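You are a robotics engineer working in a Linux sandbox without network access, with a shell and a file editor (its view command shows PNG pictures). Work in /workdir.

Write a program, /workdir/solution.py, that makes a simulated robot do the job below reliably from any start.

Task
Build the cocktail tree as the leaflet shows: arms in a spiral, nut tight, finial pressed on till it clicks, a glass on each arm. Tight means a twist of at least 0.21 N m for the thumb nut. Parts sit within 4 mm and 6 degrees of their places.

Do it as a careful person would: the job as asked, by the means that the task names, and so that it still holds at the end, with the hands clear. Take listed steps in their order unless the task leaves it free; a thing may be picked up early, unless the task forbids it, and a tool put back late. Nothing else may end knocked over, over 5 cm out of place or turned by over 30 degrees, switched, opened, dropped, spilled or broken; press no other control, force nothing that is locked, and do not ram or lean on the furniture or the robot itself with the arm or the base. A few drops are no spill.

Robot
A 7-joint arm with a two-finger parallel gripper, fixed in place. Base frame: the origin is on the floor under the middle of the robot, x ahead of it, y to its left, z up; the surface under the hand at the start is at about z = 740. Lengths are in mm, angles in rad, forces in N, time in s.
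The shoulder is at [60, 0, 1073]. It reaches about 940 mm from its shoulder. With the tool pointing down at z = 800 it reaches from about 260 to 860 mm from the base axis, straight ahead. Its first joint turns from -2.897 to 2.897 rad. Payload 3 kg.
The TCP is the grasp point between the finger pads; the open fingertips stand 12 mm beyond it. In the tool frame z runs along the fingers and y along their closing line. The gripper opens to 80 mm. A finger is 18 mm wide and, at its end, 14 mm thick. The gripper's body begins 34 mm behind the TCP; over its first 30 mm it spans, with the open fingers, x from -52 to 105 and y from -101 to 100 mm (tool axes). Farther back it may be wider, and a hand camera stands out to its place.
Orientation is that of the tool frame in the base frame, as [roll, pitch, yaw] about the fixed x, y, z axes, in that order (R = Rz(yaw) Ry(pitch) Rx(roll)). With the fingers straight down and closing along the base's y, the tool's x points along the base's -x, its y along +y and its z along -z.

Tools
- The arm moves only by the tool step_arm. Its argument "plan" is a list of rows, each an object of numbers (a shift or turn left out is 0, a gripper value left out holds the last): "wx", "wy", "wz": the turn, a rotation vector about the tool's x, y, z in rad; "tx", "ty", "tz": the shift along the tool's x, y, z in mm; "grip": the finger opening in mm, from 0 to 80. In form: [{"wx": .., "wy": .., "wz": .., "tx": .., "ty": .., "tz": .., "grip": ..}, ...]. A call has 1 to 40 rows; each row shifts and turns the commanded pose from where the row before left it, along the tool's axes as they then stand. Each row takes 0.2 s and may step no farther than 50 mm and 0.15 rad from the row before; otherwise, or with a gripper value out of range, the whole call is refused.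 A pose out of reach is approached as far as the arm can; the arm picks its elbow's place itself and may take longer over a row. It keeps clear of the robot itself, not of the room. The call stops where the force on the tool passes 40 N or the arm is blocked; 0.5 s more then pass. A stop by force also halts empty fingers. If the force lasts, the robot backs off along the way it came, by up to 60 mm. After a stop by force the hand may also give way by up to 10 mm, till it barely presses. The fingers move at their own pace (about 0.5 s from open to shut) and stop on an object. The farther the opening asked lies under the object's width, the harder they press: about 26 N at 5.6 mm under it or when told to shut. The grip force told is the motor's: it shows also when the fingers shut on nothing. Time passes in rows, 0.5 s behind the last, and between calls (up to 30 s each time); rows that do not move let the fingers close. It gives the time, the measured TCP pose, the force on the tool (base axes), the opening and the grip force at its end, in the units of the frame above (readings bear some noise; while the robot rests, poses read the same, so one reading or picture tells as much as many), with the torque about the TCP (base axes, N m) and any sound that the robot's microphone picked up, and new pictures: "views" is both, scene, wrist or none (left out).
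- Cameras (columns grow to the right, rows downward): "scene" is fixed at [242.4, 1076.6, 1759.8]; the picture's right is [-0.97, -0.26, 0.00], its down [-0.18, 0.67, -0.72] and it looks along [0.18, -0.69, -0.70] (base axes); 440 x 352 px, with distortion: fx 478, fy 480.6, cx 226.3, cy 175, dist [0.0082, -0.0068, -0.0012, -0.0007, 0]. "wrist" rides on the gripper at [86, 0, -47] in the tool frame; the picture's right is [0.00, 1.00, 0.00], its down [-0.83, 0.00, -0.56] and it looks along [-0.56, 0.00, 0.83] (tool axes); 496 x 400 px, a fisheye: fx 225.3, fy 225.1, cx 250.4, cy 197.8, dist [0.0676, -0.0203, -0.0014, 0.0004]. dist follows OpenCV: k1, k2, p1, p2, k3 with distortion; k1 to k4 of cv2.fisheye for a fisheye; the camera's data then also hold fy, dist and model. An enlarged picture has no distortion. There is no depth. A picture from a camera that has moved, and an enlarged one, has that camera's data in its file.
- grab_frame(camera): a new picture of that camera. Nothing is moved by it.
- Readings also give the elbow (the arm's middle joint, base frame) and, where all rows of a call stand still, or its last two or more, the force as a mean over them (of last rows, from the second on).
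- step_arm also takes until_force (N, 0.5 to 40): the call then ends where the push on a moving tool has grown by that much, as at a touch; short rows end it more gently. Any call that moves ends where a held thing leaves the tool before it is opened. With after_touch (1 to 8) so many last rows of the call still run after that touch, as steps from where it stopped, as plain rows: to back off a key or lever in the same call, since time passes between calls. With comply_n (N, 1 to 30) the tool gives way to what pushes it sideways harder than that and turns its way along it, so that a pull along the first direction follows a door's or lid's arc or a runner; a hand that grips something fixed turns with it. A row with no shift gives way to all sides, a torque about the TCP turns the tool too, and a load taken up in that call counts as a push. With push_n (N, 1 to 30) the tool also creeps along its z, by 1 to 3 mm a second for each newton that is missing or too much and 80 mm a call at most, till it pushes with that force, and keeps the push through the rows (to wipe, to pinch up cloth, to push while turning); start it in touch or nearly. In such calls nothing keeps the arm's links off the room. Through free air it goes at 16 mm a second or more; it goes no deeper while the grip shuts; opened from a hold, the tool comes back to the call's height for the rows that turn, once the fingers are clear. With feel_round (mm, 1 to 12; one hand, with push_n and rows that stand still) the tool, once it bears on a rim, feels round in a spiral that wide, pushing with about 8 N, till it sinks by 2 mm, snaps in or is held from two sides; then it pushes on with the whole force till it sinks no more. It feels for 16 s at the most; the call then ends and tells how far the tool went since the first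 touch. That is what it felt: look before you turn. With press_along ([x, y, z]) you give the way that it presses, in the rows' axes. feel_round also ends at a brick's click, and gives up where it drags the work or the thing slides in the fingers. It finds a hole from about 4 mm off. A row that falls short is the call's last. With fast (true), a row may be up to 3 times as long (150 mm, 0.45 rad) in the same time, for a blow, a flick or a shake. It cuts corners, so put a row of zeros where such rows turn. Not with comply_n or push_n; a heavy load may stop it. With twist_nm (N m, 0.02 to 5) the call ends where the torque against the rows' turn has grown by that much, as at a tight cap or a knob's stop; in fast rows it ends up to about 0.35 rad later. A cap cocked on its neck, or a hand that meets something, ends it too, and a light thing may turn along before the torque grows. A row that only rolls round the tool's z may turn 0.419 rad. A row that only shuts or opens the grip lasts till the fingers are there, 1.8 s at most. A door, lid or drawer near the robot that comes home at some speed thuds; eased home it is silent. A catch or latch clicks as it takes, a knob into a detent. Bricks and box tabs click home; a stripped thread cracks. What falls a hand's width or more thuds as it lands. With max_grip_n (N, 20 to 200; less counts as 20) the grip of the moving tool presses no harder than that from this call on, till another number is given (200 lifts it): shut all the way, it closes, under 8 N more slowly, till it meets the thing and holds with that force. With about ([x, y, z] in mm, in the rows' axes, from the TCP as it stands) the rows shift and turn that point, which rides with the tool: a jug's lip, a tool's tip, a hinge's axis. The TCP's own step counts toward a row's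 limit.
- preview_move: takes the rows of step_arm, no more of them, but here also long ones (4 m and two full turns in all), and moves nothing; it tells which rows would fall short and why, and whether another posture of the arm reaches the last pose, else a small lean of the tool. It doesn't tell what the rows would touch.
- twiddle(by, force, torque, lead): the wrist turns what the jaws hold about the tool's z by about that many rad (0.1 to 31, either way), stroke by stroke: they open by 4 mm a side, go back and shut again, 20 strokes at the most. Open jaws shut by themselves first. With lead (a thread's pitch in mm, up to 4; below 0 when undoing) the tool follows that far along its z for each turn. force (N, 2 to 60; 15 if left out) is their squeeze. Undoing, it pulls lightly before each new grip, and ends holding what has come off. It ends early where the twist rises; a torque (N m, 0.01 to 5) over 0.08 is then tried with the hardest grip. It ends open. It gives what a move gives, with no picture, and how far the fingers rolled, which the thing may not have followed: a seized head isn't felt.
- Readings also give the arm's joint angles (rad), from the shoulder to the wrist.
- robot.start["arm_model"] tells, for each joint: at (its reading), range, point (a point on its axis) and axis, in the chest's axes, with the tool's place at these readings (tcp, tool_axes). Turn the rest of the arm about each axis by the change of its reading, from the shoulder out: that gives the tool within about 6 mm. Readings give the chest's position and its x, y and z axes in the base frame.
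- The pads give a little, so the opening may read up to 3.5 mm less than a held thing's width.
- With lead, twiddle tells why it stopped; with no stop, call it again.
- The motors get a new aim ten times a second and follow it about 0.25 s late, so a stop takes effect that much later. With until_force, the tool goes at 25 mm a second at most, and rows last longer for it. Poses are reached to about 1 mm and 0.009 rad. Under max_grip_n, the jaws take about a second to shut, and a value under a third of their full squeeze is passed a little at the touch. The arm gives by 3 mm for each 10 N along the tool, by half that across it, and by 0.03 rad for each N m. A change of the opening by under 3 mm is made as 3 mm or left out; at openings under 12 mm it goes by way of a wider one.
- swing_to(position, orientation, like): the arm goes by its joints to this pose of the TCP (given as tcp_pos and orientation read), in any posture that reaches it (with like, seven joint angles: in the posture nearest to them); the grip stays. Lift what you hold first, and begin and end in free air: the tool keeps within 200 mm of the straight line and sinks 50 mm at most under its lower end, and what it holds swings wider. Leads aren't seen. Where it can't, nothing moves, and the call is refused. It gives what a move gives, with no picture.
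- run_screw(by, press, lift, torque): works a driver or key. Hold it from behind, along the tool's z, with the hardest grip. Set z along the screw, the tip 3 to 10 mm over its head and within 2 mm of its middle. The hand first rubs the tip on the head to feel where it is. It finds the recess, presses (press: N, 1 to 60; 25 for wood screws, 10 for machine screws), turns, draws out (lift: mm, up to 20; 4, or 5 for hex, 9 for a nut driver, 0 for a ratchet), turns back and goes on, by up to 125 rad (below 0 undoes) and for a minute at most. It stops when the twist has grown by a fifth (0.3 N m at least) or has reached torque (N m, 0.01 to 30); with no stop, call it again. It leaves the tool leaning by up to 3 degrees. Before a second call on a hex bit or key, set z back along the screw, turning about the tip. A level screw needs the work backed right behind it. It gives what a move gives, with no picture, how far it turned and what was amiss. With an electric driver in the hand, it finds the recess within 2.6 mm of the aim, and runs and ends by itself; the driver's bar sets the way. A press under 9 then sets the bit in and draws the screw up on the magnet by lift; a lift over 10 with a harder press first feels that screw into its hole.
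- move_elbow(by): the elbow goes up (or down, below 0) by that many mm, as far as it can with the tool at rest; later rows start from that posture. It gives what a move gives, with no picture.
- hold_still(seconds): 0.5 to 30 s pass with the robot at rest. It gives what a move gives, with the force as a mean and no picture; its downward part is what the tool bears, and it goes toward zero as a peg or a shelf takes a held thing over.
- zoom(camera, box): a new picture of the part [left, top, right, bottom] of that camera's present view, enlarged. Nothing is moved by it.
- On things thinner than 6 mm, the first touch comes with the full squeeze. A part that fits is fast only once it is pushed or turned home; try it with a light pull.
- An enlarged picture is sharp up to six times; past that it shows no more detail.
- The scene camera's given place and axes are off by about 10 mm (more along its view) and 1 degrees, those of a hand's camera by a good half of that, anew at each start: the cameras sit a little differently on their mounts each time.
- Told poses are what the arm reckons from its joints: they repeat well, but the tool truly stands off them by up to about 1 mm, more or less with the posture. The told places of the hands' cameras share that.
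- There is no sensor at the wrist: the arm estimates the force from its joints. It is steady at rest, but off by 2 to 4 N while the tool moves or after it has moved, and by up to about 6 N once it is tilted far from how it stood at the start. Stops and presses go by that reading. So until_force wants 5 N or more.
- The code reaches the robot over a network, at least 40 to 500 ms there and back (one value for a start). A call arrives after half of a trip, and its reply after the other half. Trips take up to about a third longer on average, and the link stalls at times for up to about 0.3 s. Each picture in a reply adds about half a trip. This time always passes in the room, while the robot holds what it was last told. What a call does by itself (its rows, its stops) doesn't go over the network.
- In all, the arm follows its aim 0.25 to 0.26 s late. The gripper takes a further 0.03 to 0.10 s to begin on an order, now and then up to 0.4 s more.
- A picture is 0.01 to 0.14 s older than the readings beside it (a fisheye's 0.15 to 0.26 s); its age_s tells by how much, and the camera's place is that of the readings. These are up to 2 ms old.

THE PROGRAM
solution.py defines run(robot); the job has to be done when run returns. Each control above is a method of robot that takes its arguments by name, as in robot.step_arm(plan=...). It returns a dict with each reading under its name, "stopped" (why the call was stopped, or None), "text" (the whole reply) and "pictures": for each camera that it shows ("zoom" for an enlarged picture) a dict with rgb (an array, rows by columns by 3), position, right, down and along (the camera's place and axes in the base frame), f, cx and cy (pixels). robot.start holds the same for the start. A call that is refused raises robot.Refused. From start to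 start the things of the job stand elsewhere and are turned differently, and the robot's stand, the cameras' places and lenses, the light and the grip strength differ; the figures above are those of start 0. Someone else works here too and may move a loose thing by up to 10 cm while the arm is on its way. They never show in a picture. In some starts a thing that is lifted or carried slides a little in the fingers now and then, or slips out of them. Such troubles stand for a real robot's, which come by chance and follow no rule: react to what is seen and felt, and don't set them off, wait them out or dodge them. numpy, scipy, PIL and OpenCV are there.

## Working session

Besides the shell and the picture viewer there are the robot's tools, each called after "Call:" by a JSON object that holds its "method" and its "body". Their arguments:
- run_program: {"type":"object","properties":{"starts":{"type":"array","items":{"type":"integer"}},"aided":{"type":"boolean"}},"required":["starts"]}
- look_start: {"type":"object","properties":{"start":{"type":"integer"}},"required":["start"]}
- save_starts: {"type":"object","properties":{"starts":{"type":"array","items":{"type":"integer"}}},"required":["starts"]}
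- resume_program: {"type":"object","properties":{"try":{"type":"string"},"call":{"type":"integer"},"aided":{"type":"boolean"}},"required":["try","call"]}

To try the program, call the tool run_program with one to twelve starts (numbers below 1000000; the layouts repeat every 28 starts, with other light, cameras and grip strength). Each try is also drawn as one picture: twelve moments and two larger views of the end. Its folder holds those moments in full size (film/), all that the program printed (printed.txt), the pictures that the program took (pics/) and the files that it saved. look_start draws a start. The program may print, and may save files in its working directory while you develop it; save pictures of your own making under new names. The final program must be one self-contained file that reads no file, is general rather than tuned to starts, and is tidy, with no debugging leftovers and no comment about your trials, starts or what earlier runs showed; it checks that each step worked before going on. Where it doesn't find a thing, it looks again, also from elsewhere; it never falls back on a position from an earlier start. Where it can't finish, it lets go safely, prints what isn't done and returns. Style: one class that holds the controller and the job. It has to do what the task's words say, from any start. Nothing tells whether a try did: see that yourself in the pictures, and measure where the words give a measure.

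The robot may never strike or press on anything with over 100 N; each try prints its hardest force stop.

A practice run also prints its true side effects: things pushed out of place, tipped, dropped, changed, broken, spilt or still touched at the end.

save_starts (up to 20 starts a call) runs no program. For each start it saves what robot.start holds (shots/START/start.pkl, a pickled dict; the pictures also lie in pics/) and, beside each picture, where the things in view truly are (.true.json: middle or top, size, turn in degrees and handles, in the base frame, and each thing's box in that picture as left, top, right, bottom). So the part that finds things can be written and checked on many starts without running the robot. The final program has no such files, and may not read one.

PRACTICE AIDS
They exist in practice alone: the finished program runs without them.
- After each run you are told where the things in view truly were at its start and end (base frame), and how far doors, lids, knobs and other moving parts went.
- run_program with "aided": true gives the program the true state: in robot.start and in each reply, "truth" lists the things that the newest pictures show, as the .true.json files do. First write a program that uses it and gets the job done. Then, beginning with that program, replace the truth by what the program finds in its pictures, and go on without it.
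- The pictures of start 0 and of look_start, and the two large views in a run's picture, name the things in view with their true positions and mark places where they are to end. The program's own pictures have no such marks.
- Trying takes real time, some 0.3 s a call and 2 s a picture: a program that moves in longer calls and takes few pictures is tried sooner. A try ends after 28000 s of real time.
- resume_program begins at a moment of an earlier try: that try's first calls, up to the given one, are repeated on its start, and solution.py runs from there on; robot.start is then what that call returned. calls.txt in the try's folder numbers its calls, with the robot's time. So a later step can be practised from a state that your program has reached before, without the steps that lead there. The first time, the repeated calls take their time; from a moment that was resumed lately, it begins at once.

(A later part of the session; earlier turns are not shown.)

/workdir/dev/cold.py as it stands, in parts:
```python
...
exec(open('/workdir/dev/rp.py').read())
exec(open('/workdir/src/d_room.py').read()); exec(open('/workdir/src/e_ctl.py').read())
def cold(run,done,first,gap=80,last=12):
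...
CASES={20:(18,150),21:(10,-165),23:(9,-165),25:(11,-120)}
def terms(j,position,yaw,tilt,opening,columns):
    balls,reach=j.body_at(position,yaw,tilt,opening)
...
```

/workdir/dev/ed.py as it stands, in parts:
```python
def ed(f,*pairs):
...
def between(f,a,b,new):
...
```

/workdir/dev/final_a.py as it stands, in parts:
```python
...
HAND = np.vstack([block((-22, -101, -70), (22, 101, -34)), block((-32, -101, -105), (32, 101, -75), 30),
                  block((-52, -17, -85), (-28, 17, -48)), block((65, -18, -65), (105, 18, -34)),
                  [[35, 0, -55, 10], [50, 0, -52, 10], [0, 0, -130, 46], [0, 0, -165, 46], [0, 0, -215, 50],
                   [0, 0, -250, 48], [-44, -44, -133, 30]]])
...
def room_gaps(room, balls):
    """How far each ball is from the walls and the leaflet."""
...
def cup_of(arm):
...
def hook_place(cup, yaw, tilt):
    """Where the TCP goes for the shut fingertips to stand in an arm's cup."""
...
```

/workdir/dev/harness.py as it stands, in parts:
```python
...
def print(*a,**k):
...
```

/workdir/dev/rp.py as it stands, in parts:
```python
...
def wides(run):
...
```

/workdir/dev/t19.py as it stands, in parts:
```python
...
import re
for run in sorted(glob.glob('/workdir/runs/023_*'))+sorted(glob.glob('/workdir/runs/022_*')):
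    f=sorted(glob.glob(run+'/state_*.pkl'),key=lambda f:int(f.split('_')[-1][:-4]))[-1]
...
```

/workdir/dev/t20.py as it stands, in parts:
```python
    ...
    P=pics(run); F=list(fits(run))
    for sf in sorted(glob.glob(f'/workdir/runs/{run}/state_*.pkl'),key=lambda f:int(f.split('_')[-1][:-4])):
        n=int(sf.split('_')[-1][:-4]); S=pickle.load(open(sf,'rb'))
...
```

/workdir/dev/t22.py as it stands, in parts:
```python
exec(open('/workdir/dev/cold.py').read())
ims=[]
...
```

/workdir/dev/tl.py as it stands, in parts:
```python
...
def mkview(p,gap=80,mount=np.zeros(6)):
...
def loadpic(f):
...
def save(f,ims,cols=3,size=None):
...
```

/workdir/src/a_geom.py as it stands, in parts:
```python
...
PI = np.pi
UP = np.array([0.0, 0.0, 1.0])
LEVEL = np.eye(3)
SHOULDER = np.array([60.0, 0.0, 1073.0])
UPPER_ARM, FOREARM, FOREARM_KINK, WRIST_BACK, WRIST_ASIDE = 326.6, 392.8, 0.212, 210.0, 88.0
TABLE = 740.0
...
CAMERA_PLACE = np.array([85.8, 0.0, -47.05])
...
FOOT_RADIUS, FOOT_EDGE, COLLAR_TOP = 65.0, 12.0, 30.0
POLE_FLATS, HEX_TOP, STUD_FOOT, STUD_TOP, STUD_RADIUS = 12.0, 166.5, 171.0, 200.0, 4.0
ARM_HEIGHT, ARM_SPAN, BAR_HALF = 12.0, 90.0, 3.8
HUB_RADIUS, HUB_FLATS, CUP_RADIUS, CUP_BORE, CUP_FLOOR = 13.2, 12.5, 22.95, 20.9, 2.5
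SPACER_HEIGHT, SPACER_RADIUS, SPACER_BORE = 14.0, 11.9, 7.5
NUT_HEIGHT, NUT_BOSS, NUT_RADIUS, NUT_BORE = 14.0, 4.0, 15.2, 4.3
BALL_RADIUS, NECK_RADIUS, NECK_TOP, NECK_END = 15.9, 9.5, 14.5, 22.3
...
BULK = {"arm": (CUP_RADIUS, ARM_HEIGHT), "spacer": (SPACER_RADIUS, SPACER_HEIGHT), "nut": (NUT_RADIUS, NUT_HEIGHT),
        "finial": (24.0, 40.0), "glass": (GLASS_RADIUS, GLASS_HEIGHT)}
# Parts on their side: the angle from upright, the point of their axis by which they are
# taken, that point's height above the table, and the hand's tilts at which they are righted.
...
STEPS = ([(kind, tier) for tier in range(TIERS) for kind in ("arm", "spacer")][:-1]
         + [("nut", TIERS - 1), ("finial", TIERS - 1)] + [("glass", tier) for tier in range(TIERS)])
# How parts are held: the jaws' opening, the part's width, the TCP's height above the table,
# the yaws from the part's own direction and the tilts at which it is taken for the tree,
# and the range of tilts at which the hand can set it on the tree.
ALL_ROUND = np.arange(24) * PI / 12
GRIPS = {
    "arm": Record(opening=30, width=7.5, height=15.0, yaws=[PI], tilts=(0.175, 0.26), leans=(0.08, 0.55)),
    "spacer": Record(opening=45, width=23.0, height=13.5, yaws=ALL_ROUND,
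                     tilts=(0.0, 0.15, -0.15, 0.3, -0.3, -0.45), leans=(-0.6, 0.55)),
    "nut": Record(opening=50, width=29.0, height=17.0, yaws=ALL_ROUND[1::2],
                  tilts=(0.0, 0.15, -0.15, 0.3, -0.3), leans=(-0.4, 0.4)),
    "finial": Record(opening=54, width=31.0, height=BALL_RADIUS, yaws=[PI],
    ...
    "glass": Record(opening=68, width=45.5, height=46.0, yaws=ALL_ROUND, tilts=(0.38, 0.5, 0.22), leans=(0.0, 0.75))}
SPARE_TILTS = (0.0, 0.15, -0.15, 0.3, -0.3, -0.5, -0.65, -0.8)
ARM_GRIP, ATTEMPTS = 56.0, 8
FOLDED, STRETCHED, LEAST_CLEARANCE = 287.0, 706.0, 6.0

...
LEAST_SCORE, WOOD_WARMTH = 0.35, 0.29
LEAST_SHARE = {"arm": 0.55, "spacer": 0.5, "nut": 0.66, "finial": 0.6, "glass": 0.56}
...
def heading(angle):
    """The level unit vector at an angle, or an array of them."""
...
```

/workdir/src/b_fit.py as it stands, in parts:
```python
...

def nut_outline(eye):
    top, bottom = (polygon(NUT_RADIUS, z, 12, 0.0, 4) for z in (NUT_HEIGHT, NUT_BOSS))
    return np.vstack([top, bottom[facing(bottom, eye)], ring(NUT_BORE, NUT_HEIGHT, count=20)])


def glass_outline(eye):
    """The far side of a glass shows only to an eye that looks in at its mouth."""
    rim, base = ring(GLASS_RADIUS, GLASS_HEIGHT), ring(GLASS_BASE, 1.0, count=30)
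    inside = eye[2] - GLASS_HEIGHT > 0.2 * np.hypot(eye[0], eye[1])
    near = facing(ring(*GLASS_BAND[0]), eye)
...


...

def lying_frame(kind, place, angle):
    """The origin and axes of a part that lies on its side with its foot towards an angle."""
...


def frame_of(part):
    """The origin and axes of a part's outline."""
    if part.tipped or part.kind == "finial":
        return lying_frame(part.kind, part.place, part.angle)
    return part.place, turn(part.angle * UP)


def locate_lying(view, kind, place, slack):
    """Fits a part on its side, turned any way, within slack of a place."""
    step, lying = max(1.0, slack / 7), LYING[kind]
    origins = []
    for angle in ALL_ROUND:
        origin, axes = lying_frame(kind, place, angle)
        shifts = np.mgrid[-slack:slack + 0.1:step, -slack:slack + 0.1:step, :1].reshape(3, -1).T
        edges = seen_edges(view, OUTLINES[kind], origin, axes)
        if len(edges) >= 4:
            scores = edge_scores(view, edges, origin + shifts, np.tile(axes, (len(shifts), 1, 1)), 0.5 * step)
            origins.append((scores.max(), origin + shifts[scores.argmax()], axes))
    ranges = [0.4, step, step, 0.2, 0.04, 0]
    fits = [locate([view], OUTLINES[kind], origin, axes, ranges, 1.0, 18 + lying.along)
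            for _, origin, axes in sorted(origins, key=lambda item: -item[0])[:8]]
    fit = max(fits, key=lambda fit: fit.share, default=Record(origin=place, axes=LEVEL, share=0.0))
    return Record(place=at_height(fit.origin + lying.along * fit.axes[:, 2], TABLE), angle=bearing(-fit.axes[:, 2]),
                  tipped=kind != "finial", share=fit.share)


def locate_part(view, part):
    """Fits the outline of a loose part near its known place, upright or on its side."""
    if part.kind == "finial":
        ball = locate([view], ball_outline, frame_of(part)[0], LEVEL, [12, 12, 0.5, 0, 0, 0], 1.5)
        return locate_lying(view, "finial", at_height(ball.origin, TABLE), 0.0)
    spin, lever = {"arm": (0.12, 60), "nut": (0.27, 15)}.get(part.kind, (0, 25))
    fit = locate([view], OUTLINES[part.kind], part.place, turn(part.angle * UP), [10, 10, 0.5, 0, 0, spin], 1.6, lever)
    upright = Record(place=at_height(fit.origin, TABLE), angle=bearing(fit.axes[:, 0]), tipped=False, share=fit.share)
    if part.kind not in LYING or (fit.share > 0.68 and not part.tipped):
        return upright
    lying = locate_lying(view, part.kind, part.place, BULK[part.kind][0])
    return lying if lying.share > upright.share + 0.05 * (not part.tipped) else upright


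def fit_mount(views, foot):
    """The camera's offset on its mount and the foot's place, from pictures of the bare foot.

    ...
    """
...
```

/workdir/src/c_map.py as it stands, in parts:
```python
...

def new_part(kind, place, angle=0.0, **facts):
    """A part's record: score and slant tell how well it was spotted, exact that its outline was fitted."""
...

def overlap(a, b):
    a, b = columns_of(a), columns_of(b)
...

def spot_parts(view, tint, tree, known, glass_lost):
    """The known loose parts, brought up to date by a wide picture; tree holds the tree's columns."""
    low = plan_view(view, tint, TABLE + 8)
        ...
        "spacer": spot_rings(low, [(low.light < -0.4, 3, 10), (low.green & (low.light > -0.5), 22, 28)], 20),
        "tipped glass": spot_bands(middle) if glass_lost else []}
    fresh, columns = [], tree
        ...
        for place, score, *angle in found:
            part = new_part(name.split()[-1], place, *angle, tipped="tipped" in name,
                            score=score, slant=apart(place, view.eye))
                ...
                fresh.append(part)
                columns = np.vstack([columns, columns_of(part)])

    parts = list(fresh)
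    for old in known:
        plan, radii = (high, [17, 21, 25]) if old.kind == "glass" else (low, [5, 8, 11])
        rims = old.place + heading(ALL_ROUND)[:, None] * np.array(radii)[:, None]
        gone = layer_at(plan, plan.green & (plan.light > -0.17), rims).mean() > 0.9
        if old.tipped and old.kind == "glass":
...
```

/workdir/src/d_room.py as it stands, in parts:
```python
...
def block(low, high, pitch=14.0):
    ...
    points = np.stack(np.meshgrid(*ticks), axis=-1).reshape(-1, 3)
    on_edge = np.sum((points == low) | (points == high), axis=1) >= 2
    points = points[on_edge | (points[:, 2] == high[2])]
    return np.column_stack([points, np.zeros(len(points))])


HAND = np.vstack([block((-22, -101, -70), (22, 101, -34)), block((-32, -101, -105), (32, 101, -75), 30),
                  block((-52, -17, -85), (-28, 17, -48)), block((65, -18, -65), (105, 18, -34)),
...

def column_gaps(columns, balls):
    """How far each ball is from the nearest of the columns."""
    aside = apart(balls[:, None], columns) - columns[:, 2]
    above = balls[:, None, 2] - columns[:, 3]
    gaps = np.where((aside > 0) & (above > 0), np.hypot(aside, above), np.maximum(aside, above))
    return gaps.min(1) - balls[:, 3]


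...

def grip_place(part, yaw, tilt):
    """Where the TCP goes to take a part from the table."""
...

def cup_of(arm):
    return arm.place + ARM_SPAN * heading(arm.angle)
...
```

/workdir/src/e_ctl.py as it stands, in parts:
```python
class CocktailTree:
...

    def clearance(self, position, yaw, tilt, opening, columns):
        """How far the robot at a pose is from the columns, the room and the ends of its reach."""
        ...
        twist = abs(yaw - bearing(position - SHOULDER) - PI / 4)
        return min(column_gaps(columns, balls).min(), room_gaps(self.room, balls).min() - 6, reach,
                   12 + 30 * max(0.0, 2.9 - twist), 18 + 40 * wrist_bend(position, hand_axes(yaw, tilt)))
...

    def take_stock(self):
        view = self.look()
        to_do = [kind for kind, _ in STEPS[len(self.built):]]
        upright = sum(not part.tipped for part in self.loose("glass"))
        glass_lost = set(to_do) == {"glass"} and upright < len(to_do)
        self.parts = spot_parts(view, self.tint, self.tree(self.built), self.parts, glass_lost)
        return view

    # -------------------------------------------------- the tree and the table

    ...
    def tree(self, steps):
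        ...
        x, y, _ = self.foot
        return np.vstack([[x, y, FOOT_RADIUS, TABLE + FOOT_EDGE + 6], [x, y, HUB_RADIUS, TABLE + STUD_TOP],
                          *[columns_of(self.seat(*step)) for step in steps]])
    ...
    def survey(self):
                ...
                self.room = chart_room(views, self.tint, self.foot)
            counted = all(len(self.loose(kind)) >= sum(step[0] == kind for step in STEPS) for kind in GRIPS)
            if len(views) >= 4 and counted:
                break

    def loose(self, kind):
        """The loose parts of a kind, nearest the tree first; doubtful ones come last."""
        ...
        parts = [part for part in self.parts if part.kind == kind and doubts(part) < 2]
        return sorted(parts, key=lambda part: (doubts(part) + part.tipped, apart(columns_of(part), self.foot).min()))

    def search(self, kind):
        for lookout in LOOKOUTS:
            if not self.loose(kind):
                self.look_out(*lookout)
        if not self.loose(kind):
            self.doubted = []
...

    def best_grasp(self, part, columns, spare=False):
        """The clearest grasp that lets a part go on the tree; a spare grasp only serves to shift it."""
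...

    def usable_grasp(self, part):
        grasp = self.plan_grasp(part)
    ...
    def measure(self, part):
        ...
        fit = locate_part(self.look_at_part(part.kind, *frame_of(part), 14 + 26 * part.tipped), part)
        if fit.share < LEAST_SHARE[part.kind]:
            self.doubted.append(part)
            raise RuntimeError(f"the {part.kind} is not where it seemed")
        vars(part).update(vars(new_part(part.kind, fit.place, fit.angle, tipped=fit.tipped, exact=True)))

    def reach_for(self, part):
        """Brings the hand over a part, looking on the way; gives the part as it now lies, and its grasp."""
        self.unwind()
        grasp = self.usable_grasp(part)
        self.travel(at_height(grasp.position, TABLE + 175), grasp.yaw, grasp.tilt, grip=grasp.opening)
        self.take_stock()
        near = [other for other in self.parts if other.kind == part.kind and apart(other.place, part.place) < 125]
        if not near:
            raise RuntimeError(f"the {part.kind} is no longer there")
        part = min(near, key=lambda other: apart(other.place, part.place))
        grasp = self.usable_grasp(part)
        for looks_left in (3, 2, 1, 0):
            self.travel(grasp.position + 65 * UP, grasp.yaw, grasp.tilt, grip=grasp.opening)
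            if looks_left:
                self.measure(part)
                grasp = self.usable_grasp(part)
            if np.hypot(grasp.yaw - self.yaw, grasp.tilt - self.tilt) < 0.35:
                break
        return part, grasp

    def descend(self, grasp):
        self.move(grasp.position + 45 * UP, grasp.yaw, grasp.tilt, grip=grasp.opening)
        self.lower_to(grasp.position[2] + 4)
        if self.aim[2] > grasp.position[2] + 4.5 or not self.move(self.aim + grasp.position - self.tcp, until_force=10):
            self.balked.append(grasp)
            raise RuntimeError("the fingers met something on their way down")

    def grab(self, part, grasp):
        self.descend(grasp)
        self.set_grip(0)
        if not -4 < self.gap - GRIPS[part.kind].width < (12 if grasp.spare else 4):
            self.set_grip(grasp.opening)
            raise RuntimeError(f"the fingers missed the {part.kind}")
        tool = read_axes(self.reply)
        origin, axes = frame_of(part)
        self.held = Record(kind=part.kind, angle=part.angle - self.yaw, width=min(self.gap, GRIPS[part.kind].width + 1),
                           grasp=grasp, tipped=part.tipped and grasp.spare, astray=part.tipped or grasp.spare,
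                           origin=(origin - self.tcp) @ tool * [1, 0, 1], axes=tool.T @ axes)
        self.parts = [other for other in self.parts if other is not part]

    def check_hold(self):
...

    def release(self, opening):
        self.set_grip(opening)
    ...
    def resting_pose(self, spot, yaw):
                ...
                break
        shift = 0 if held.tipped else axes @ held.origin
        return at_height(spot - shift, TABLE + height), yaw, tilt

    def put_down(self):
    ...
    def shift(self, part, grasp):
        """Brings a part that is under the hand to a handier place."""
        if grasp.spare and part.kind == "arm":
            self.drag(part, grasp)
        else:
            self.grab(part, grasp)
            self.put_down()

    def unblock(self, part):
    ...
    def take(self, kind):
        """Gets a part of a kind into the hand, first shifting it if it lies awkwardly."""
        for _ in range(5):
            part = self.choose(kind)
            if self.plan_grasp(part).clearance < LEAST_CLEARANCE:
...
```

```bash
cd /workdir && rm -rf dev/src_027 && cp -r src dev/src_027 && python3 - <<'E'
import json,glob,collections
c=collections.Counter()
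for f in glob.glob('/workdir/shots/*/pics/*scene*.true.json'):
    for t in json.load(open(f))['things']: c[t.get('name') or t.get('kind')]+=1
print(c)
E
cat > /tmp/e1.py <<'E'
exec(open('/workdir/dev/ed.py').read())
ed('src/a_geom.py',
'NUT_HEIGHT, NUT_BOSS, NUT_RADIUS, NUT_BORE = 14.0, 4.0, 15.2, 4.3','NUT_HEIGHT, NUT_RADIUS, NUT_BORE, BOSS_HEIGHT, BOSS_RADIUS = 14.0, 15.2, 4.3, 4.0, 9.0',
'yaws=ALL_ROUND[1::2],\n                  tilts','yaws=ALL_ROUND[::2],\n                  tilts',
'SPARE_TILTS = (0.0, 0.15, -0.15, 0.3, -0.3, -0.5, -0.65, -0.8)\nARM_GRIP, ATTEMPTS = 56.0, 8',
'SPARE_TILTS = (0.0, 0.15, -0.15, 0.3, -0.3, 0.38, -0.5, -0.65, -0.8, -0.9)\nARM_GRIP, HUB_GRIP, EMPTY_GAP, ATTEMPTS = 56.0, 26.0, 3.5, 14',
'# the yaws from the part\'s own direction and the tilts at which it is taken for the tree,\n# and the range of tilts at which the hand can set it on the tree.\nALL_ROUND = np.arange(24) * PI / 12\n',
'# the yaws from the part\'s own direction and the tilts at which it is taken for the tree,\n# and the range of tilts at which the hand can set it on the tree.\n',
'LEVEL = np.eye(3)\n','LEVEL = np.eye(3)\nALL_ROUND = np.arange(24) * PI / 12\n')
between('src/a_geom.py','# Parts on their side:','STEPS = ','''# Parts that lie, by kind and by the quarter turns that would right them: the angle from upright, the point of
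# their axis by which they are taken, that point's height above the table, and the hand's yaws and tilts for it.
LYING = {("finial", 0): Record(tip=1.27, along=0.0, height=BALL_RADIUS),
         ("glass", 1): Record(tip=1.46, along=44.0, height=22.3, yaws=[PI], tilts=(-0.9,)),
         ("spacer", 1): Record(tip=PI / 2, along=7.0, height=SPACER_RADIUS, yaws=[PI], tilts=(-0.7, -0.55)),
         ("nut", 1): Record(tip=PI / 2, along=9.0, height=14.7, yaws=[PI], tilts=(-0.9, -0.75)),
         ("nut", 2): Record(tip=PI, along=9.0, height=5.0, yaws=ALL_ROUND[::2], tilts=(-0.9,))}
''')
between('src/b_fit.py','def nut_outline','def glass_outline','''def nut_outline(eye):
    top, bottom = (polygon(NUT_RADIUS, z, 12, PI / 12, 4) for z in (NUT_HEIGHT, BOSS_HEIGHT))
    above, below = eye[2] > NUT_HEIGHT, eye[2] < 0
    return np.vstack([top[facing(top, eye) | above], bottom[facing(bottom, eye) | below],
                      *[ring(NUT_BORE, NUT_HEIGHT * above, count=20)] * int(above or below),
                      *[ring(BOSS_RADIUS, 0.0, count=36)] * int(below)])


''')
between('src/b_fit.py','def lying_frame','def fit_mount','''def frame_of(part):
    """The origin and axes of a part's outline; one that lies has its foot towards its angle."""
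    lying = LYING.get((part.kind, part.tipped))
    if lying is None:
        return part.place, turn(part.angle * UP)
    axes = turn(part.angle * UP) @ turn([0, -lying.tip, 0])
    return part.place + lying.height * UP - lying.along * axes[:, 2], axes


def locate_on_end(view, part, tipped):
    """Fits a part that stands upright or upside down near its known place."""
    spin, lever = {"arm": (0.12, 60), "nut": (0.27, 15)}.get(part.kind, (0, 25))
    origin, axes = frame_of(new_part(part.kind, part.place, part.angle, tipped=tipped))
    fit = locate([view], OUTLINES[part.kind], origin, axes, [10, 10, 0.5, 0, 0, spin], 1.6, lever)
    return Record(place=at_height(fit.origin, TABLE), angle=bearing(fit.axes[:, 0]), tipped=tipped, share=fit.share)


def locate_on_side(view, kind, place, slack):
    """Fits a part on its side, turned any way, within slack of a place."""
    step, tipped = max(1.0, slack / 7), int(kind != "finial")
    along = LYING[kind, tipped].along
    origins = []
    for angle in ALL_ROUND:
        origin, axes = frame_of(new_part(kind, place, angle, tipped=tipped))
        shifts = np.mgrid[-slack:slack + 0.1:step, -slack:slack + 0.1:step, :1].reshape(3, -1).T
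        edges = seen_edges(view, OUTLINES[kind], origin, axes)
        if len(edges) >= 4:
            scores = edge_scores(view, edges, origin + shifts, np.tile(axes, (len(shifts), 1, 1)), 0.5 * step)
            origins.append((scores.max(), origin + shifts[scores.argmax()], axes))
    ranges = [0.4, step, step, 0.2, 0.04, 0]
    fits = [locate([view], OUTLINES[kind], origin, axes, ranges, 1.0, 18 + along)
            for _, origin, axes in sorted(origins, key=lambda item: -item[0])[:8]]
    fit = max(fits, key=lambda fit: fit.share, default=Record(origin=place, axes=LEVEL, share=0.0))
    return Record(place=at_height(fit.origin + along * fit.axes[:, 2], TABLE), angle=bearing(-fit.axes[:, 2]),
                  tipped=tipped, share=fit.share)


def locate_part(view, part):
    """Fits the outline of a loose part near its known place, whichever way up it is."""
    if part.kind == "finial":
        ball = locate([view], ball_outline, frame_of(part)[0], LEVEL, [12, 12, 0.5, 0, 0, 0], 1.5)
        return locate_on_side(view, "finial", at_height(ball.origin, TABLE), 0.0)
    fits = [locate_on_end(view, part, tipped) for tipped in ((0, 2) if part.kind == "nut" else (0,))]
    if part.kind != "arm" and (part.tipped or max(fit.share for fit in fits) <= 0.68):
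        fits.append(locate_on_side(view, part.kind, part.place, BULK[part.kind][0]))
    return max(fits, key=lambda fit: fit.share + 0.05 * (fit.tipped == part.tipped == 0))


''')
between('src/c_map.py','def new_part','def overlap','''def spot_strays(plan, eye, room, columns):
    """Places, with a score, of small things on the table for which none of the columns accounts."""
    ground = eye + (plan.points - eye) * (eye[2] - TABLE) / (eye[2] - plan.points[..., 2:])
    local = ((ground - room.origin) @ room.axes)[..., :2]
    stray = plan.seen & ~plan.green & np.all((local > room.low) & (local < room.high), axis=-1)
    stray[stray] = ~screened(eye, plan.points[stray], columns, 3.0)
    return [(place, 0.6 * score) for place, score in spot_rings(plan, [(stray, 0, 8), (~stray, 26, 32)], 30)]


def new_part(kind, place, angle=0.0, **facts):
    """A part's record: score and slant tell how well it was spotted, exact that its outline was fitted."""
    return Record(**{"kind": kind, "place": place, "angle": angle, "tipped": 0,
                     "score": 1.0, "slant": 0.0, "exact": False, **facts})


def columns_of(part):
    """Upright cylinders that hold a part, as rows of x, y, radius, top and bottom."""
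    radius, height = BULK[part.kind]
    steps, bottom = [(0, radius)], part.place[2]
    if part.kind == "arm":
        steps = [(0, HUB_RADIUS), (20, 6), (30, 6), (40, 6), (50, 6), (60, 6), (ARM_SPAN, CUP_RADIUS)]
    elif part.tipped:
        steps, height = [(0, radius + 3), (part.exact * height / 2, radius)], 2 * radius
    return np.array([[*(part.place + along * heading(part.angle))[:2], width, bottom + height, bottom]
                     for along, width in steps])


def screened(eye, points, columns, slack):
    """Whether one of the columns holds a point or stands between it and the eye, for a point or for rows of them."""
    points = points[..., None, :]
    sight, aside = eye - points, columns[:, :2] - points[..., :2]
    enter, leave = ((z - points[..., 2]) / sight[..., 2] for z in (columns[:, 4] - slack, columns[:, 3] + slack))
    nearest = np.sum(aside * sight[..., :2], axis=-1) / (np.sum(sight[..., :2] ** 2, axis=-1) + 1e-6)
    enter, leave = enter.clip(0, None), leave.clip(None, 1)
    miss = apart(np.clip(nearest, enter, leave)[..., None] * sight, aside)
    return np.any((miss < columns[:, 2] + slack) & (enter < leave), axis=-1)


''')
ed('src/c_map.py',
'''def spot_parts(view, tint, tree, known, glass_lost):
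    """The known loose parts, brought up to date by a wide picture; tree holds the tree's columns."""''',
'''def spot_parts(view, tint, room, tree, known, lost):
    """The known loose parts, brought up to date by a wide picture.

    tree holds the tree's columns. Whatever else lies about is taken for a part of the kind that is lost.
    """''',
'spot_bands(middle) if glass_lost else []}','spot_bands(middle) if lost == "glass" else []}',
'tipped="tipped" in name,','tipped=int("tipped" in name),',
'''                columns = np.vstack([columns, columns_of(part)])

''','''                columns = np.vstack([columns, columns_of(part)])
    if lost in ("spacer", "nut", "finial"):
        columns = np.vstack([columns, *[columns_of(old) for old in known if old.kind != lost or not old.tipped]])
        fresh += [new_part(lost, place, tipped=int(lost != "finial"), score=score, slant=apart(place, view.eye))
                  for place, score in spot_strays(low, view.eye, room, columns) if score > LEAST_SCORE]

''')
ed('src/d_room.py',
'''    on_edge = np.sum((points == low) | (points == high), axis=1) >= 2
    points = points[on_edge | (points[:, 2] == high[2])]
''','''    points = points[np.any((points == low) | (points == high), axis=1)]
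''',
'(32, 101, -75), 30),','(32, 101, -75), 18),',
'''def column_gaps(columns, balls):
    """How far each ball is from the nearest of the columns."""
''','''def column_gaps(columns, balls, beneath=False):
    """How far each ball is from the nearest of the columns; the space beneath them may count as free."""
''',
'''    above = balls[:, None, 2] - columns[:, 3]
''','''    above = balls[:, None, 2] - columns[:, 3]
    if beneath:
        above = np.maximum(above, columns[:, 4] - balls[:, None, 2])
''')
between('src/d_room.py','def grip_place','def cup_of','''def grip_place(part, along, yaw, tilt):
    """Where the TCP goes to take a part from the table, at a distance along it from its place."""
    lying = LYING.get((part.kind, part.tipped))
    height = max(lying.height + 3 if part.tipped else GRIPS[part.kind].height, fingertip_height(tilt))
    above = max(0.0, height - (lying.height if part.tipped else BULK[part.kind][1] - 5)) * (part.kind != "arm")
    return part.place + along * heading(part.angle) - np.clip(above * np.tan(tilt), -4, 4) * heading(yaw) + height * UP


''')
open('/workdir/src/d_room.py','a').write('''

def holds_of(part, spare):
    """The ways to take a part, each with the distance along it, the opening (0 hooks its cup), yaws and tilts."""
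    grip, rough = GRIPS[part.kind], (part.kind, part.tipped) in LYING and not part.exact
    if not spare and not rough:
        angles = LYING[part.kind, part.tipped] if part.tipped else grip
        return [(ARM_GRIP * (part.kind == "arm"), grip.opening, angles.yaws, angles.tilts)]
    if part.kind == "arm":
        return [(ARM_SPAN, 0, ALL_ROUND, SPARE_TILTS), (HUB_GRIP, grip.opening, [0, PI], SPARE_TILTS)]
    if part.kind == "glass" and part.tipped and part.exact:
        return [(16.0, 80, ALL_ROUND, SPARE_TILTS)]
    return [(0.0, grip.opening + 6 * (spare and part.kind == "finial"), ALL_ROUND, SPARE_TILTS)]
''')
E
python3 /tmp/e1.py && grep -n "NUT_BOSS\|lying_frame\|locate_lying\|LYING\[" src/*.py | cut -c1-150
```

```text
Counter({'tree arm': 120, 'banded shooter glass': 101, 'tree spacer': 99})
src/b_fit.py:271:    along = LYING[kind, tipped].along
src/d_room.py:128:        angles = LYING[part.kind, part.tipped] if part.tipped else grip
src/e_ctl.py:343:            yaws, tilts = ([0, PI], tilts) if spare else ([PI], LYING[part.kind].tilts)
```

```bash
cd /workdir && cat > /tmp/e2.py <<'E'
exec(open('/workdir/dev/ed.py').read())
ed('src/c_map.py','if old.kind != lost or not old.tipped]])','if old.kind != lost]])')
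ed('src/a_geom.py','FOLDED, STRETCHED, LEAST_CLEARANCE = 287.0, 706.0, 6.0','FOLDED, STRETCHED, LEAST_CLEARANCE, BY_THE_TREE = 287.0, 706.0, 6.0, 170.0')
ed('src/e_ctl.py',
'''    def clearance(self, position, yaw, tilt, opening, columns):''','''    def clearance(self, position, yaw, tilt, opening, columns, beneath=False):''',
'min(column_gaps(columns, balls).min(), room_gaps(self.room, balls).min() - 6, reach,','min(column_gaps(columns, balls, beneath).min(), room_gaps(self.room, balls).min() - 6, reach,',
'''[[x, y, FOOT_RADIUS, TABLE + FOOT_EDGE + 6], [x, y, HUB_RADIUS, TABLE + STUD_TOP],''',
'''[[x, y, FOOT_RADIUS, TABLE + FOOT_EDGE + 6, TABLE], [x, y, HUB_RADIUS, TABLE + STUD_TOP, TABLE],''',
'''            counted = all(len(self.loose(kind)) >= sum(step[0] == kind for step in STEPS) for kind in GRIPS)
            if len(views) >= 4 and counted:
''','''            if len(views) >= 4 and all(len(self.loose(kind)) >= self.needed(kind) for kind in GRIPS):
''',
'''    def loose(self, kind):''','''    def needed(self, kind):
        return sum(step[0] == kind for step in STEPS[len(self.built):])

    def loose(self, kind):''',
'(doubts(part) + part.tipped, apart(columns_of(part), self.foot).min())','(doubts(part), apart(columns_of(part), self.foot).min())',
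'''            if not self.loose(kind):
                self.look_out(*lookout)
''','''            if len(self.loose(kind)) < self.needed(kind):
                self.look_out(*lookout)
''',
'''        if fit.share < LEAST_SHARE[part.kind]:
            self.doubted.append(part)
''','''        if fit.share < LEAST_SHARE[part.kind]:
            part.score, part.exact = 0.0, False
            self.doubted.append(part)
''',
'''        shift = 0 if held.tipped else axes @ held.origin
        return at_height(spot - shift, TABLE + height), yaw, tilt
''','''        along = LYING[held.kind, held.tipped].along if held.tipped else 0.0
        return at_height(spot - axes @ (held.origin + along * held.axes[:, 2]), TABLE + height), yaw, tilt
''',
'''        if grasp.spare and part.kind == "arm":
            self.drag(part, grasp)
        else:
            self.grab(part, grasp)
            self.put_down()
''','''        if grasp.opening:
            self.grab(part, grasp)
            self.put_down()
        else:
            self.drag(part, grasp)
''',
'''        for _ in range(5):
            part = self.choose(kind)''','''        for _ in range(6):
            part = self.choose(kind)''')
between('src/e_ctl.py','    def take_stock','    # -------------------------------------------------- the tree and','''    def take_stock(self):
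        view = self.look()
        kind, _ = STEPS[min(len(self.built), len(STEPS) - 1)]
        lost = kind if sum(not part.tipped for part in self.loose(kind)) < self.needed(kind) else None
        self.parts = spot_parts(view, self.tint, self.room, self.tree(self.built), self.parts, lost)
        return view

''')
between('src/e_ctl.py','    def best_grasp','    def usable_grasp','''    def approach(self, position, yaw, tilt, opening, columns, sideways):
        """Where the hand hovers, told from a grasp, and its clearance from there: from above, or in under the arms."""
        if not sideways:
            return 65 * UP, self.clearance(position, yaw, tilt, opening, columns)
        hover = 90 * np.sign(heading(yaw) @ (position - self.foot)) * heading(yaw) + 15 * UP
        clearance = self.clearance(position + hover, yaw, tilt, opening, columns)
        for share in np.linspace(0, 0.8, 5):
            if clearance >= 0:
                clearance = min(clearance, self.clearance(position + share * hover, yaw, tilt, opening, columns, True))
        return hover, clearance

    def best_grasp(self, part, columns, spare=False, sideways=False):
        """The clearest grasp that lets a part go on the tree; a spare grasp only serves to shift it."""
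        grasps = []
        crosswise = spare and part.exact and (part.tipped == 1 or part.kind == "finial")
        for rank, (along, opening, yaws, tilts) in enumerate(holds_of(part, spare)):
            for tilt, yaw in product(tilts, workable(part.angle + np.array(yaws), part.place)):
                position = grip_place(part, along, yaw, tilt) if opening else hook_place(cup_of(part), yaw, tilt)
                hover, clearance = self.approach(position, yaw, tilt, opening, columns, sideways and opening > 0)
                blind = screened(position + hover + hand_axes(yaw, tilt) @ CAMERA_PLACE, part.place + 8 * UP, columns, 6.0)
                balks = sum(apart(other.position, position) < 15 and np.hypot(other.yaw - yaw, other.tilt - tilt) < 0.4
                            for other in self.balked)
                merit = min(clearance, 22) + 100 * min(clearance - LEAST_CLEARANCE, 0)
                merit -= 20 * abs(tilt - tilts[0]) + 1.5 * abs(yaw - self.yaw) + 30 * balks + 25 * blind + 10 * rank
                merit -= 15 * (crosswise and abs(np.sin(yaw - part.angle)) > 0.3)
                grasps.append(Record(position=position, yaw=yaw, tilt=tilt, opening=opening, hover=hover,
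                                     clearance=clearance, spare=spare, merit=merit))
        return max(grasps, key=lambda grasp: grasp.merit)

    def plan_grasp(self, part):
        columns = self.obstacles(part)
        grasp = self.best_grasp(part, columns)
        for sideways in (False, True)[:1 + self.by_the_tree(part)]:
            if grasp.clearance < LEAST_CLEARANCE:
                grasp = max(grasp, self.best_grasp(part, columns, True, sideways), key=lambda option: option.clearance)
        return grasp

    def by_the_tree(self, part):
        return bool(apart(columns_of(part), self.foot).min() < BY_THE_TREE)

    def choose(self, kind):
        """The next part of a kind: one that the tree will soon overhang, else the nearest that lies handily."""
        self.search(kind)
        for part in self.loose(kind):
            grasp = self.plan_grasp(part) if self.by_the_tree(part) else self.best_grasp(part, self.obstacles(part))
            if grasp.clearance >= LEAST_CLEARANCE:
                return part
        return max(self.loose(kind), key=lambda part: min(self.plan_grasp(part).clearance, 15))

''')
between('src/e_ctl.py','    def reach_for','    def release','''    def reach_for(self, part):
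        """Brings the hand close to a part, looking on the way; gives the part as it now lies, and its grasp."""
        self.unwind()
        grasp = self.usable_grasp(part)
        self.travel(at_height(grasp.position + grasp.hover, TABLE + 175), grasp.yaw, grasp.tilt, grip=grasp.opening)
        self.take_stock()
        near = [other for other in self.parts if other.kind == part.kind and apart(other.place, part.place) < 125]
        if not near:
            raise RuntimeError(f"the {part.kind} is no longer there")
        part = min(near, key=lambda other: apart(other.place, part.place))
        grasp = self.usable_grasp(part)
        for looks_left in (3, 2, 1, 0):
            self.travel(grasp.position + grasp.hover, grasp.yaw, grasp.tilt, grip=grasp.opening)
            if looks_left:
                self.measure(part)
                grasp = self.usable_grasp(part)
            turned = np.hypot(grasp.yaw - self.yaw, grasp.tilt - self.tilt)
            if turned < 0.35 and np.linalg.norm(grasp.position + grasp.hover - self.aim) < 25:
                break
        return part, grasp

    def close_in(self, grasp):
        near = grasp.position + 4 * UP
        self.move(grasp.position + 0.7 * grasp.hover, grasp.yaw, grasp.tilt, grip=grasp.opening)
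        self.move(near, step=5.0, until_force=8)
        if np.linalg.norm(self.aim - near) > 1.5 or not self.move(self.aim + grasp.position - self.tcp, until_force=10):
            self.balked.append(grasp)
            raise RuntimeError("the fingers met something on their way in")

    def pinch(self, part, grasp):
        self.set_grip(0)
        width = self.gap if grasp.spare else GRIPS[part.kind].width
        if self.gap < EMPTY_GAP or abs(self.gap - width) > 4:
            self.set_grip(grasp.opening)
            raise RuntimeError(f"the fingers missed the {part.kind}")
        tool = read_axes(self.reply)
        origin, axes = frame_of(part)
        self.held = Record(kind=part.kind, angle=part.angle - self.yaw, width=min(self.gap, width + 1), grasp=grasp,
                           tipped=part.tipped * grasp.spare, astray=part.tipped or grasp.spare,
                           origin=(origin - self.tcp) @ tool * [1, grasp.spare, 1], axes=tool.T @ axes)
        self.parts = [other for other in self.parts if other is not part]

    def grab(self, part, grasp):
        """Takes a part; a hand that goes in under the arms backs out again, with the part or without."""
        try:
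            self.close_in(grasp)
            self.pinch(part, grasp)
        finally:
            if grasp.hover[:2].any():
                self.move(grasp.position + grasp.hover, step=15.0)

    def check_hold(self):
        """A gap that has narrowed tells that the part has shifted in the fingers, or has left them."""
        if self.held is None or self.gap > max(self.held.width - 5, EMPTY_GAP):
            return
        self.set_grip(0)
        if self.gap > EMPTY_GAP:
            self.held.width = self.gap
            self.regrip()
        kind, self.held = self.held.kind, None
        raise RuntimeError(f"the {kind} slipped out of the fingers")

''')
ed('src/e_ctl.py','        self.descend(grasp)\n        offset','        self.close_in(grasp)\n        offset')
ed('dev/cold.py','def terms','''def upd(j,view,lost): j.parts=spot_parts(view,j.tint,j.room,j.tree(j.built),j.parts,lost)
def terms''')
E
python3 /tmp/e2.py && cat > /tmp/t1.py <<'E'
exec(open('/workdir/dev/cold.py').read())
import time
print(len(HAND))
j,P,W=cold('027_start25',*CASES[25])
print(j.foot)
for done,kind in((11,'nut'),(9,'spacer'),(16,'glass')):
  j.built=STEPS[:done]; print(done,kind,'first',np.degrees(j.first_angle))
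  for r in ((82,95,110,125,145) if kind!='glass' else (95,110,125,145,165)):
    row=''; t=time.time()
    for a in np.radians(np.arange(0,360,20)):
        p=new_part(kind,j.foot+r*heading(a),0.1,exact=True); j.parts=[p]
        g=j.plan_grasp(p); row+=f"{'S' if g.hover[:2].any() else 'v' if g.spare else 'n'}{g.clearance:<3.0f} "
    print(r,row,'%.1f'%((time.time()-t)/18))
E
python3 /tmp/t1.py
```

```text
505
[427.21 341.59 740.  ]
11 nut first -119.99999999999999
82 S-1  S-0  S-1  S-1  S-1  S-0  S-0  S-1  S9   S6   S-1  S-0  S5   S0   S1   S-1  S1   S-1   0.9
95 S-1  S-1  S-2  S-2  S-1  S1   S-0  S1   S17  S11  S6   S4   S9   S4   S7   S1   S7   S-1   0.9
110 S-0  S-1  S-0  S-1  S-0  S4   S2   S8   S24  S21  S7   S7   S9   S7   S12  S13  S20  S1    1.1
125 S-0  S-1  S-1  S-1  S2   S14  S12  S15  S20  S20  S18  n10  n9   n7   n8   v7   n7   v9    0.8
145 v2   S-0  v1   S5   n11  n8   S16  n11  n8   S22  n7   n17  n13  n18  n13  n10  n14  n9    0.4
9 spacer first -119.99999999999999
82 S-1  S-0  S-1  S-0  S-0  S-0  S-1  S-0  S8   n8   S4   S-0  S4   S0   S2   S-1  S2   S-0   1.0
95 S-1  S-2  S-0  S-1  S-0  S1   S-1  S8   v9   n10  n10  S6   S6   S4   S7   S2   S6   S-0   1.0
110 S-1  S-0  S-0  S-0  S-0  S4   S2   S20  n14  n18  n15  n10  S7   S8   S12  S12  S20  S2    0.9
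125 S-0  n-1  S-1  S-1  S4   S14  S12  S21  n20  n23  n21  n15  n8   n9   n7   v7   n7   v9    0.7
145 n3   S-1  n1   S5   n10  n11  S17  n11  n19  n22  n20  n19  n11  n17  n14  n9   n13  n13   0.4
16 glass first -119.99999999999999
95 S-1  S-0  S-1  S-1  S-0  S-1  S-2  S-0  S-1  S-1  S-0  S8   S-0  S-1  S-0  S-1  S0   S-0   1.1
110 S-0  S-4  S-1  S-0  S3   S-0  S-0  S-0  S3   S-0  S6   S8   S-1  S-0  S2   S-0  S4   S-1   1.1
125 S-0  S-1  v-1  S-1  v9   S9   S-0  S9   S12  S14  S11  S9   n2   n10  S8   v4   v9   n2    1.0
145 v-0  v-3  v1   S0   n15  n14  n9   n21  n22  n9   n7   n9   n13  n17  n17  n8   n21  n21   0.3
165 v2   v-6  v-2  v7   n12  n18  n24  n22  n23  n25  n17  n9   n16  n22  n22  n20  n23  n19   0.3
```

```bash
cd /workdir && grep -n "def approach\|def pinch\|def close_in" src/e_ctl.py && cat > /tmp/t2.py <<'E'
exec(open('/workdir/dev/cold.py').read())
def show(g): return f"{'S' if g.hover[:2].any() else 'v' if g.spare else 'n'} clr {g.clearance:.1f} yaw {np.degrees(g.yaw):.0f} tilt {g.tilt} open {g.opening}"
for s,kind in((23,'spacer'),(25,'nut'),(20,'glass')):
    j,P,W=cold(f'027_start{s}',*CASES[s]); print(s,j.foot)
    for n,f in W[-22:-10]:
        v=mkview(loadpic(f),80,j.mount); upd(j,v,kind)
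        print('  ',n,v.eye.round(),[(p.place[:2].round().tolist(),p.tipped,round(float(p.score),2)) for p in j.parts if p.kind==kind])
    for p in j.loose(kind): print('   grasp',p.place,show(j.plan_grasp(p)))
    if s==20:
        p=j.loose(kind)[-1]; p.exact=True
        for a in (0,0.3,-0.3):
            p.angle=a; print('   exact',a,show(j.plan_grasp(p)))
j,P,W=cold('027_start21',*CASES[21])
for n,f in W[-12:]: upd(j,mkview(loadpic(f),80,j.mount),'arm')
for p in j.loose('arm'): print(p.place,show(j.plan_grasp(p)))
E
python3 /tmp/t2.py
```

```text
337:    def approach(self, position, yaw, tilt, opening, columns, sideways):
423:    def close_in(self, grasp):
431:    def pinch(self, part, grasp):
23 [508.54 -24.32 740.  ]
   350 [ 495.   43. 1121.] []
   352 [ 447.  -70. 1122.] [([607.0, -324.0], 0, 0.74), ([643.0, -362.0], 1, 0.53), ([199.0, -438.0], 1, 0.4)]
   354 [ 643.  266. 1121.] [([607.0, -324.0], 0, 0.74), ([643.0, -362.0], 1, 0.53), ([199.0, -438.0], 1, 0.4)]
   356 [ 473. -357. 1122.] [([476.0, -124.0], 1, 0.42)]
   358 [ 648.  171. 1121.] [([476.0, -124.0], 1, 0.42)]
   360 [ 563. -346. 1122.] [([477.0, -123.0], 1, 0.59)]
   362 [ 382.  344. 1121.] [([477.0, -125.0], 0, 0.93)]
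   364 [ 209. -293. 1122.] [([478.0, -123.0], 0, 0.94)]
   366 [ 315.   20. 1121.] [([478.0, -123.0], 0, 0.94)]
   368 [ 673.  -70. 1121.] [([478.0, -123.0], 0, 0.94)]
   370 [ 672.  -70. 1121.] [([478.0, -123.0], 0, 0.94)]
   372 [ 493.   42. 1122.] [([478.0, -123.0], 0, 0.94)]
   grasp [ 478.08 -123.4   740.  ] S clr -0.0 yaw -120 tilt -0.8 open 45
25 [427.21 341.59 740.  ]
   407 [ 354.  380. 1118.] [([113.0, 431.0], 1, 0.58), ([381.0, 149.0], 1, 0.46)]
   409 [ 430.  263. 1118.] [([113.0, 431.0], 1, 0.58), ([760.0, -103.0], 1, 0.46)]
   411 [ 286.  596. 1119.] [([115.0, 431.0], 1, 0.57), ([760.0, -103.0], 1, 0.46)]
   413 [ 653.   79. 1117.] [([115.0, 431.0], 1, 0.57), ([760.0, -103.0], 1, 0.46)]
   415 [ 353.  545. 1118.] [([115.0, 431.0], 1, 0.57), ([760.0, -103.0], 1, 0.46)]
   417 [ 664.  155. 1118.] [([115.0, 431.0], 1, 0.57), ([760.0, -103.0], 1, 0.46)]
   419 [  78.  527. 1118.] [([113.0, 432.0], 1, 0.54), ([471.0, 248.0], 1, 0.51), ([760.0, -103.0], 1, 0.46)]
   421 [ 406.  -46. 1117.] [([113.0, 432.0], 1, 0.54), ([760.0, -103.0], 1, 0.46)]
   423 [ 260.  251. 1118.] [([113.0, 432.0], 1, 0.54), ([760.0, -103.0], 1, 0.46)]
   425 [ 571.  410. 1119.] [([113.0, 432.0], 1, 0.54), ([760.0, -103.0], 1, 0.46)]
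   427 [ 571.  410. 1118.] [([113.0, 432.0], 1, 0.54), ([760.0, -103.0], 1, 0.46)]
   429 [ 353.  380. 1119.] [([113.0, 432.0], 1, 0.54), ([760.0, -103.0], 1, 0.46)]
   grasp [112.72 431.9  740.  ] n clr 24.9 yaw 45 tilt 0.0 open 50
   grasp [ 760.38 -102.52  740.  ] n clr -8.0 yaw -75 tilt 0.15 open 50
20 [ 393.34 -327.06  740.  ]
   630 [ 606. -266. 1118.] []
   632 [ 216. -592. 1117.] []
   634 [ 571.   33. 1120.] []
   636 [  -0. -297. 1118.] [([-147.0, -520.0], 1, 0.39)]
   638 [ 295. -150. 1118.] [([-147.0, -520.0], 1, 0.39)]
   640 [ 469. -484. 1119.] [([-147.0, -520.0], 1, 0.39)]
   642 [ 469. -484. 1119.] [([-147.0, -520.0], 1, 0.39)]
   644 [ 469. -484. 1119.] [([-147.0, -520.0], 1, 0.39)]
   646 [ 469. -484. 1119.] [([-147.0, -520.0], 1, 0.39)]
   648 [ 421. -261. 1117.] [([-147.0, -520.0], 1, 0.39)]
   650 [ 326. -323. 1116.] [([-147.0, -520.0], 1, 0.39)]
   652 [ 654. -201. 1118.] [([-147.0, -520.0], 1, 0.39)]
   grasp [-147.17 -520.46  740.  ] n clr -1.3 yaw -150 tilt 0.38 open 68
   exact 0 v clr 9.3 yaw -165 tilt 0.38 open 80
   exact 0.3 v clr 13.7 yaw -148 tilt 0.38 open 80
   exact -0.3 v clr 9.1 yaw -152 tilt 0.38 open 80
[703.59 525.63 740.  ] v clr 17.4 yaw 238 tilt -0.8 open 30
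```

```bash
cd /workdir && cat > /tmp/t3.py <<'E'
exec(open('/workdir/dev/cold.py').read())
j,P,W=cold('027_start23',*CASES[23])
for n,f in W[-22:-10]: upd(j,mkview(loadpic(f),80,j.mount),'spacer')
p=j.loose('spacer')[0]; C=j.obstacles(p); print([(q.kind,q.place[:2].round().tolist()) for q in j.parts])
for yaw in np.radians([-135,-120,-105,-90]):
  for tilt in (-0.9,-0.8):
    pos=grip_place(p,0,yaw,tilt); hov=90*heading(yaw)+15*UP
    b,reach=j.body_at(pos,yaw,tilt,45); g=column_gaps(C,b,True); i=g.argmin()
    k=np.argmin([column_gaps(C[m:m+1],b[i:i+1],True)[0] for m in range(len(C))])
    print(round(np.degrees(yaw)),tilt,'%.1f'%g[i],((b[i,:3]-pos)@hand_axes(yaw,tilt)).round(),C[k].round(),terms(j,pos+hov,yaw,tilt,45,C))
E
python3 /tmp/t3.py
cat > /tmp/t4.py <<'E'
exec(open('/workdir/dev/cold.py').read())
from multiprocessing import Pool
def one(run):
    out=[];N=0
    states={int(f.split('_')[-1][:-4]):f for f in glob.glob(f'/workdir/runs/{run}/state_*.pkl')}
    for n,f,v,_ in wides(run):
        S=pickle.load(open(states[max(k for k in states if k<=n)],'rb'))
        if len(S['parts'])==0: 
            S2=pickle.load(open(states[min([k for k in states if k>n] or [max(states)])],'rb'))
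            if not S2['parts']: continue
            S=S2
        j=CocktailTree.__new__(CocktailTree); vars(j).update(S)
        for p in j.parts: p.tipped=int(getattr(p,'tipped',0))
        parts=spot_parts(v,j.tint,j.room,j.tree(j.built),j.parts,'nut'); N+=1
        for p in parts:
            if p.kind=='nut' and p.tipped: out.append((run,n,p.place[:2].round().tolist(),round(float(p.score),2),top(v,p.place+8*UP,60,130,1000)))
    return N,out
R=Pool(6).map(one,[os.path.basename(d) for d in sorted(glob.glob('/workdir/runs/023_*'))])
O=[o for _,r in R for o in r]; print(sum(n for n,_ in R),len(O)); print([o[:4] for o in O][:40])
ims=[cv2.putText(o[4].copy(),f'{o[0][9:]}:{o[1]} {o[3]}',(2,12),0,.4,(255,255,0),1) for o in O[:40]]
if ims: save('/workdir/v/t18.png',ims,8)
E
python3 /tmp/t4.py 2>&1 | tail -5 | cut -c1-1800
```

```text
[('finial', [190.0, -429.0]), ('arm', [743.0, 333.0]), ('nut', [262.0, -191.0]), ('spacer', [478.0, -123.0]), ('glass', [315.0, -253.0]), ('glass', [529.0, -280.0]), ('glass', [405.0, -408.0]), ('glass', [307.0, -373.0]), ('glass', [516.0, -475.0]), ('glass', [601.0, -316.0])]
-135 -0.9 8.0 [ 22.  -7. -34.] [ 485. -111.   23.  808.  796.] [ -7.98 178.98  99.15  22.88]
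-135 -0.8 4.0 [ 22.  -7. -34.] [ 485. -111.   23.  808.  796.] [ -2.77 179.38  97.6   21.  ]
-120 -0.9 0.2 [ -32.  101. -105.] [ 529. -280.   24.  796.  740.] [ -0.87 140.21 164.68  40.54]
-120 -0.8 5.0 [ 22.   7. -34.] [ 485. -111.   23.  808.  796.] [ -0.05 141.83 160.08  36.85]
-105 -0.9 7.9 [ 22.   7. -34.] [ 485. -111.   23.  808.  796.] [-18.69 105.35 225.37  53.79]
-105 -0.8 3.9 [ 22.   7. -34.] [ 485. -111.   23.  808.  796.] [-16.78 107.11 218.22  49.26]
-90 -0.9 6.4 [ 22.   7. -34.] [ 485. -111.   23.  808.  796.] [ -9.61  74.89 190.8   63.85]
-90 -0.8 2.3 [ 22.   7. -34.] [ 485. -111.   23.  808.  796.] [ -8.29  78.69 206.25  58.93]
380 43
[('023_start0', 66, [655.0, -253.0], 0.42), ('023_start0', 302, [610.0, 145.0], 0.51), ('023_start0', 302, [584.0, 231.0], 0.45), ('023_start0', 302, [724.0, -3.0], 0.36), ('023_start0', 450, [660.0, -284.0], 0.49), ('023_start1', 272, [508.0, 619.0], 0.49), ('023_start1', 336, [633.0, 391.0], 0.4), ('023_start10', 268, [458.0, 720.0], 0.48), ('023_start10', 277, [455.0, 716.0], 0.46), ('023_start10', 377, [612.0, 444.0], 0.39), ('023_start10', 397, [665.0, 377.0], 0.37), ('023_start13', 210, [726.0, 157.0], 0.4), ('023_start13', 214, [728.0, 157.0], 0.58), ('023_start13', 281, [728.0, 157.0], 0.4), ('023_start13', 355, [730.0, -277.0], 0.47), ('023_start13', 355, [594.0, -207.0], 0.46), ('023_start13', 355, [650.0, -145.0], 0.37), ('023_start13', 450, [631.0, -203.0], 0.38), ('023_start14', 274, [832.0, 120.0], 0.59), ('023_start14', 299, [740.0, -284.0], 0.42), ('023_start15', 338, [668.0, 382.0], 0.35), ('023_start16', 198, [463.0, 666.0], 0.4), ('023_start16', 198, [529.0, 548.0], 0.37), ('023_start16', 202, [163.0, 796.0], 0.43), ('023_start16', 358, [683.0, 334.0], 0.43), ('023_start16', 358, [643.0, 348.0], 0.4), ('023_start16',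 487, [615.0, 422.0], 0.42), ('023_start17', 71, [596.0, 539.0], 0.37), ('023_start18', 65, [732.0, -267.0], 0.39), ('023_start18', 65, [740.0, -209.0], 0.35), ('023_start18', 423, [732.0, -278.0], 0.51), ('023_start18', 442, [731.0, -283.0], 0.47), ('023_start2', 29, [744.0, 103.0], 0.36), ('023_start2', 316, [675.0, -187.0], 0.42), ('023_start2', 334, [691.0, -122.0], 0.39), ('023_start2', 390, [675.0, -199.0], 0.54), ('023_start4', 139, [701.0, 273.0], 0.38), ('023_start4', 151, [707.0, 273.0], 0.53), ('023_start4', 196, [696.0, 282.0], 0.5), ('023_start5', 176, [564.0, 608.0], 0.37)]
```

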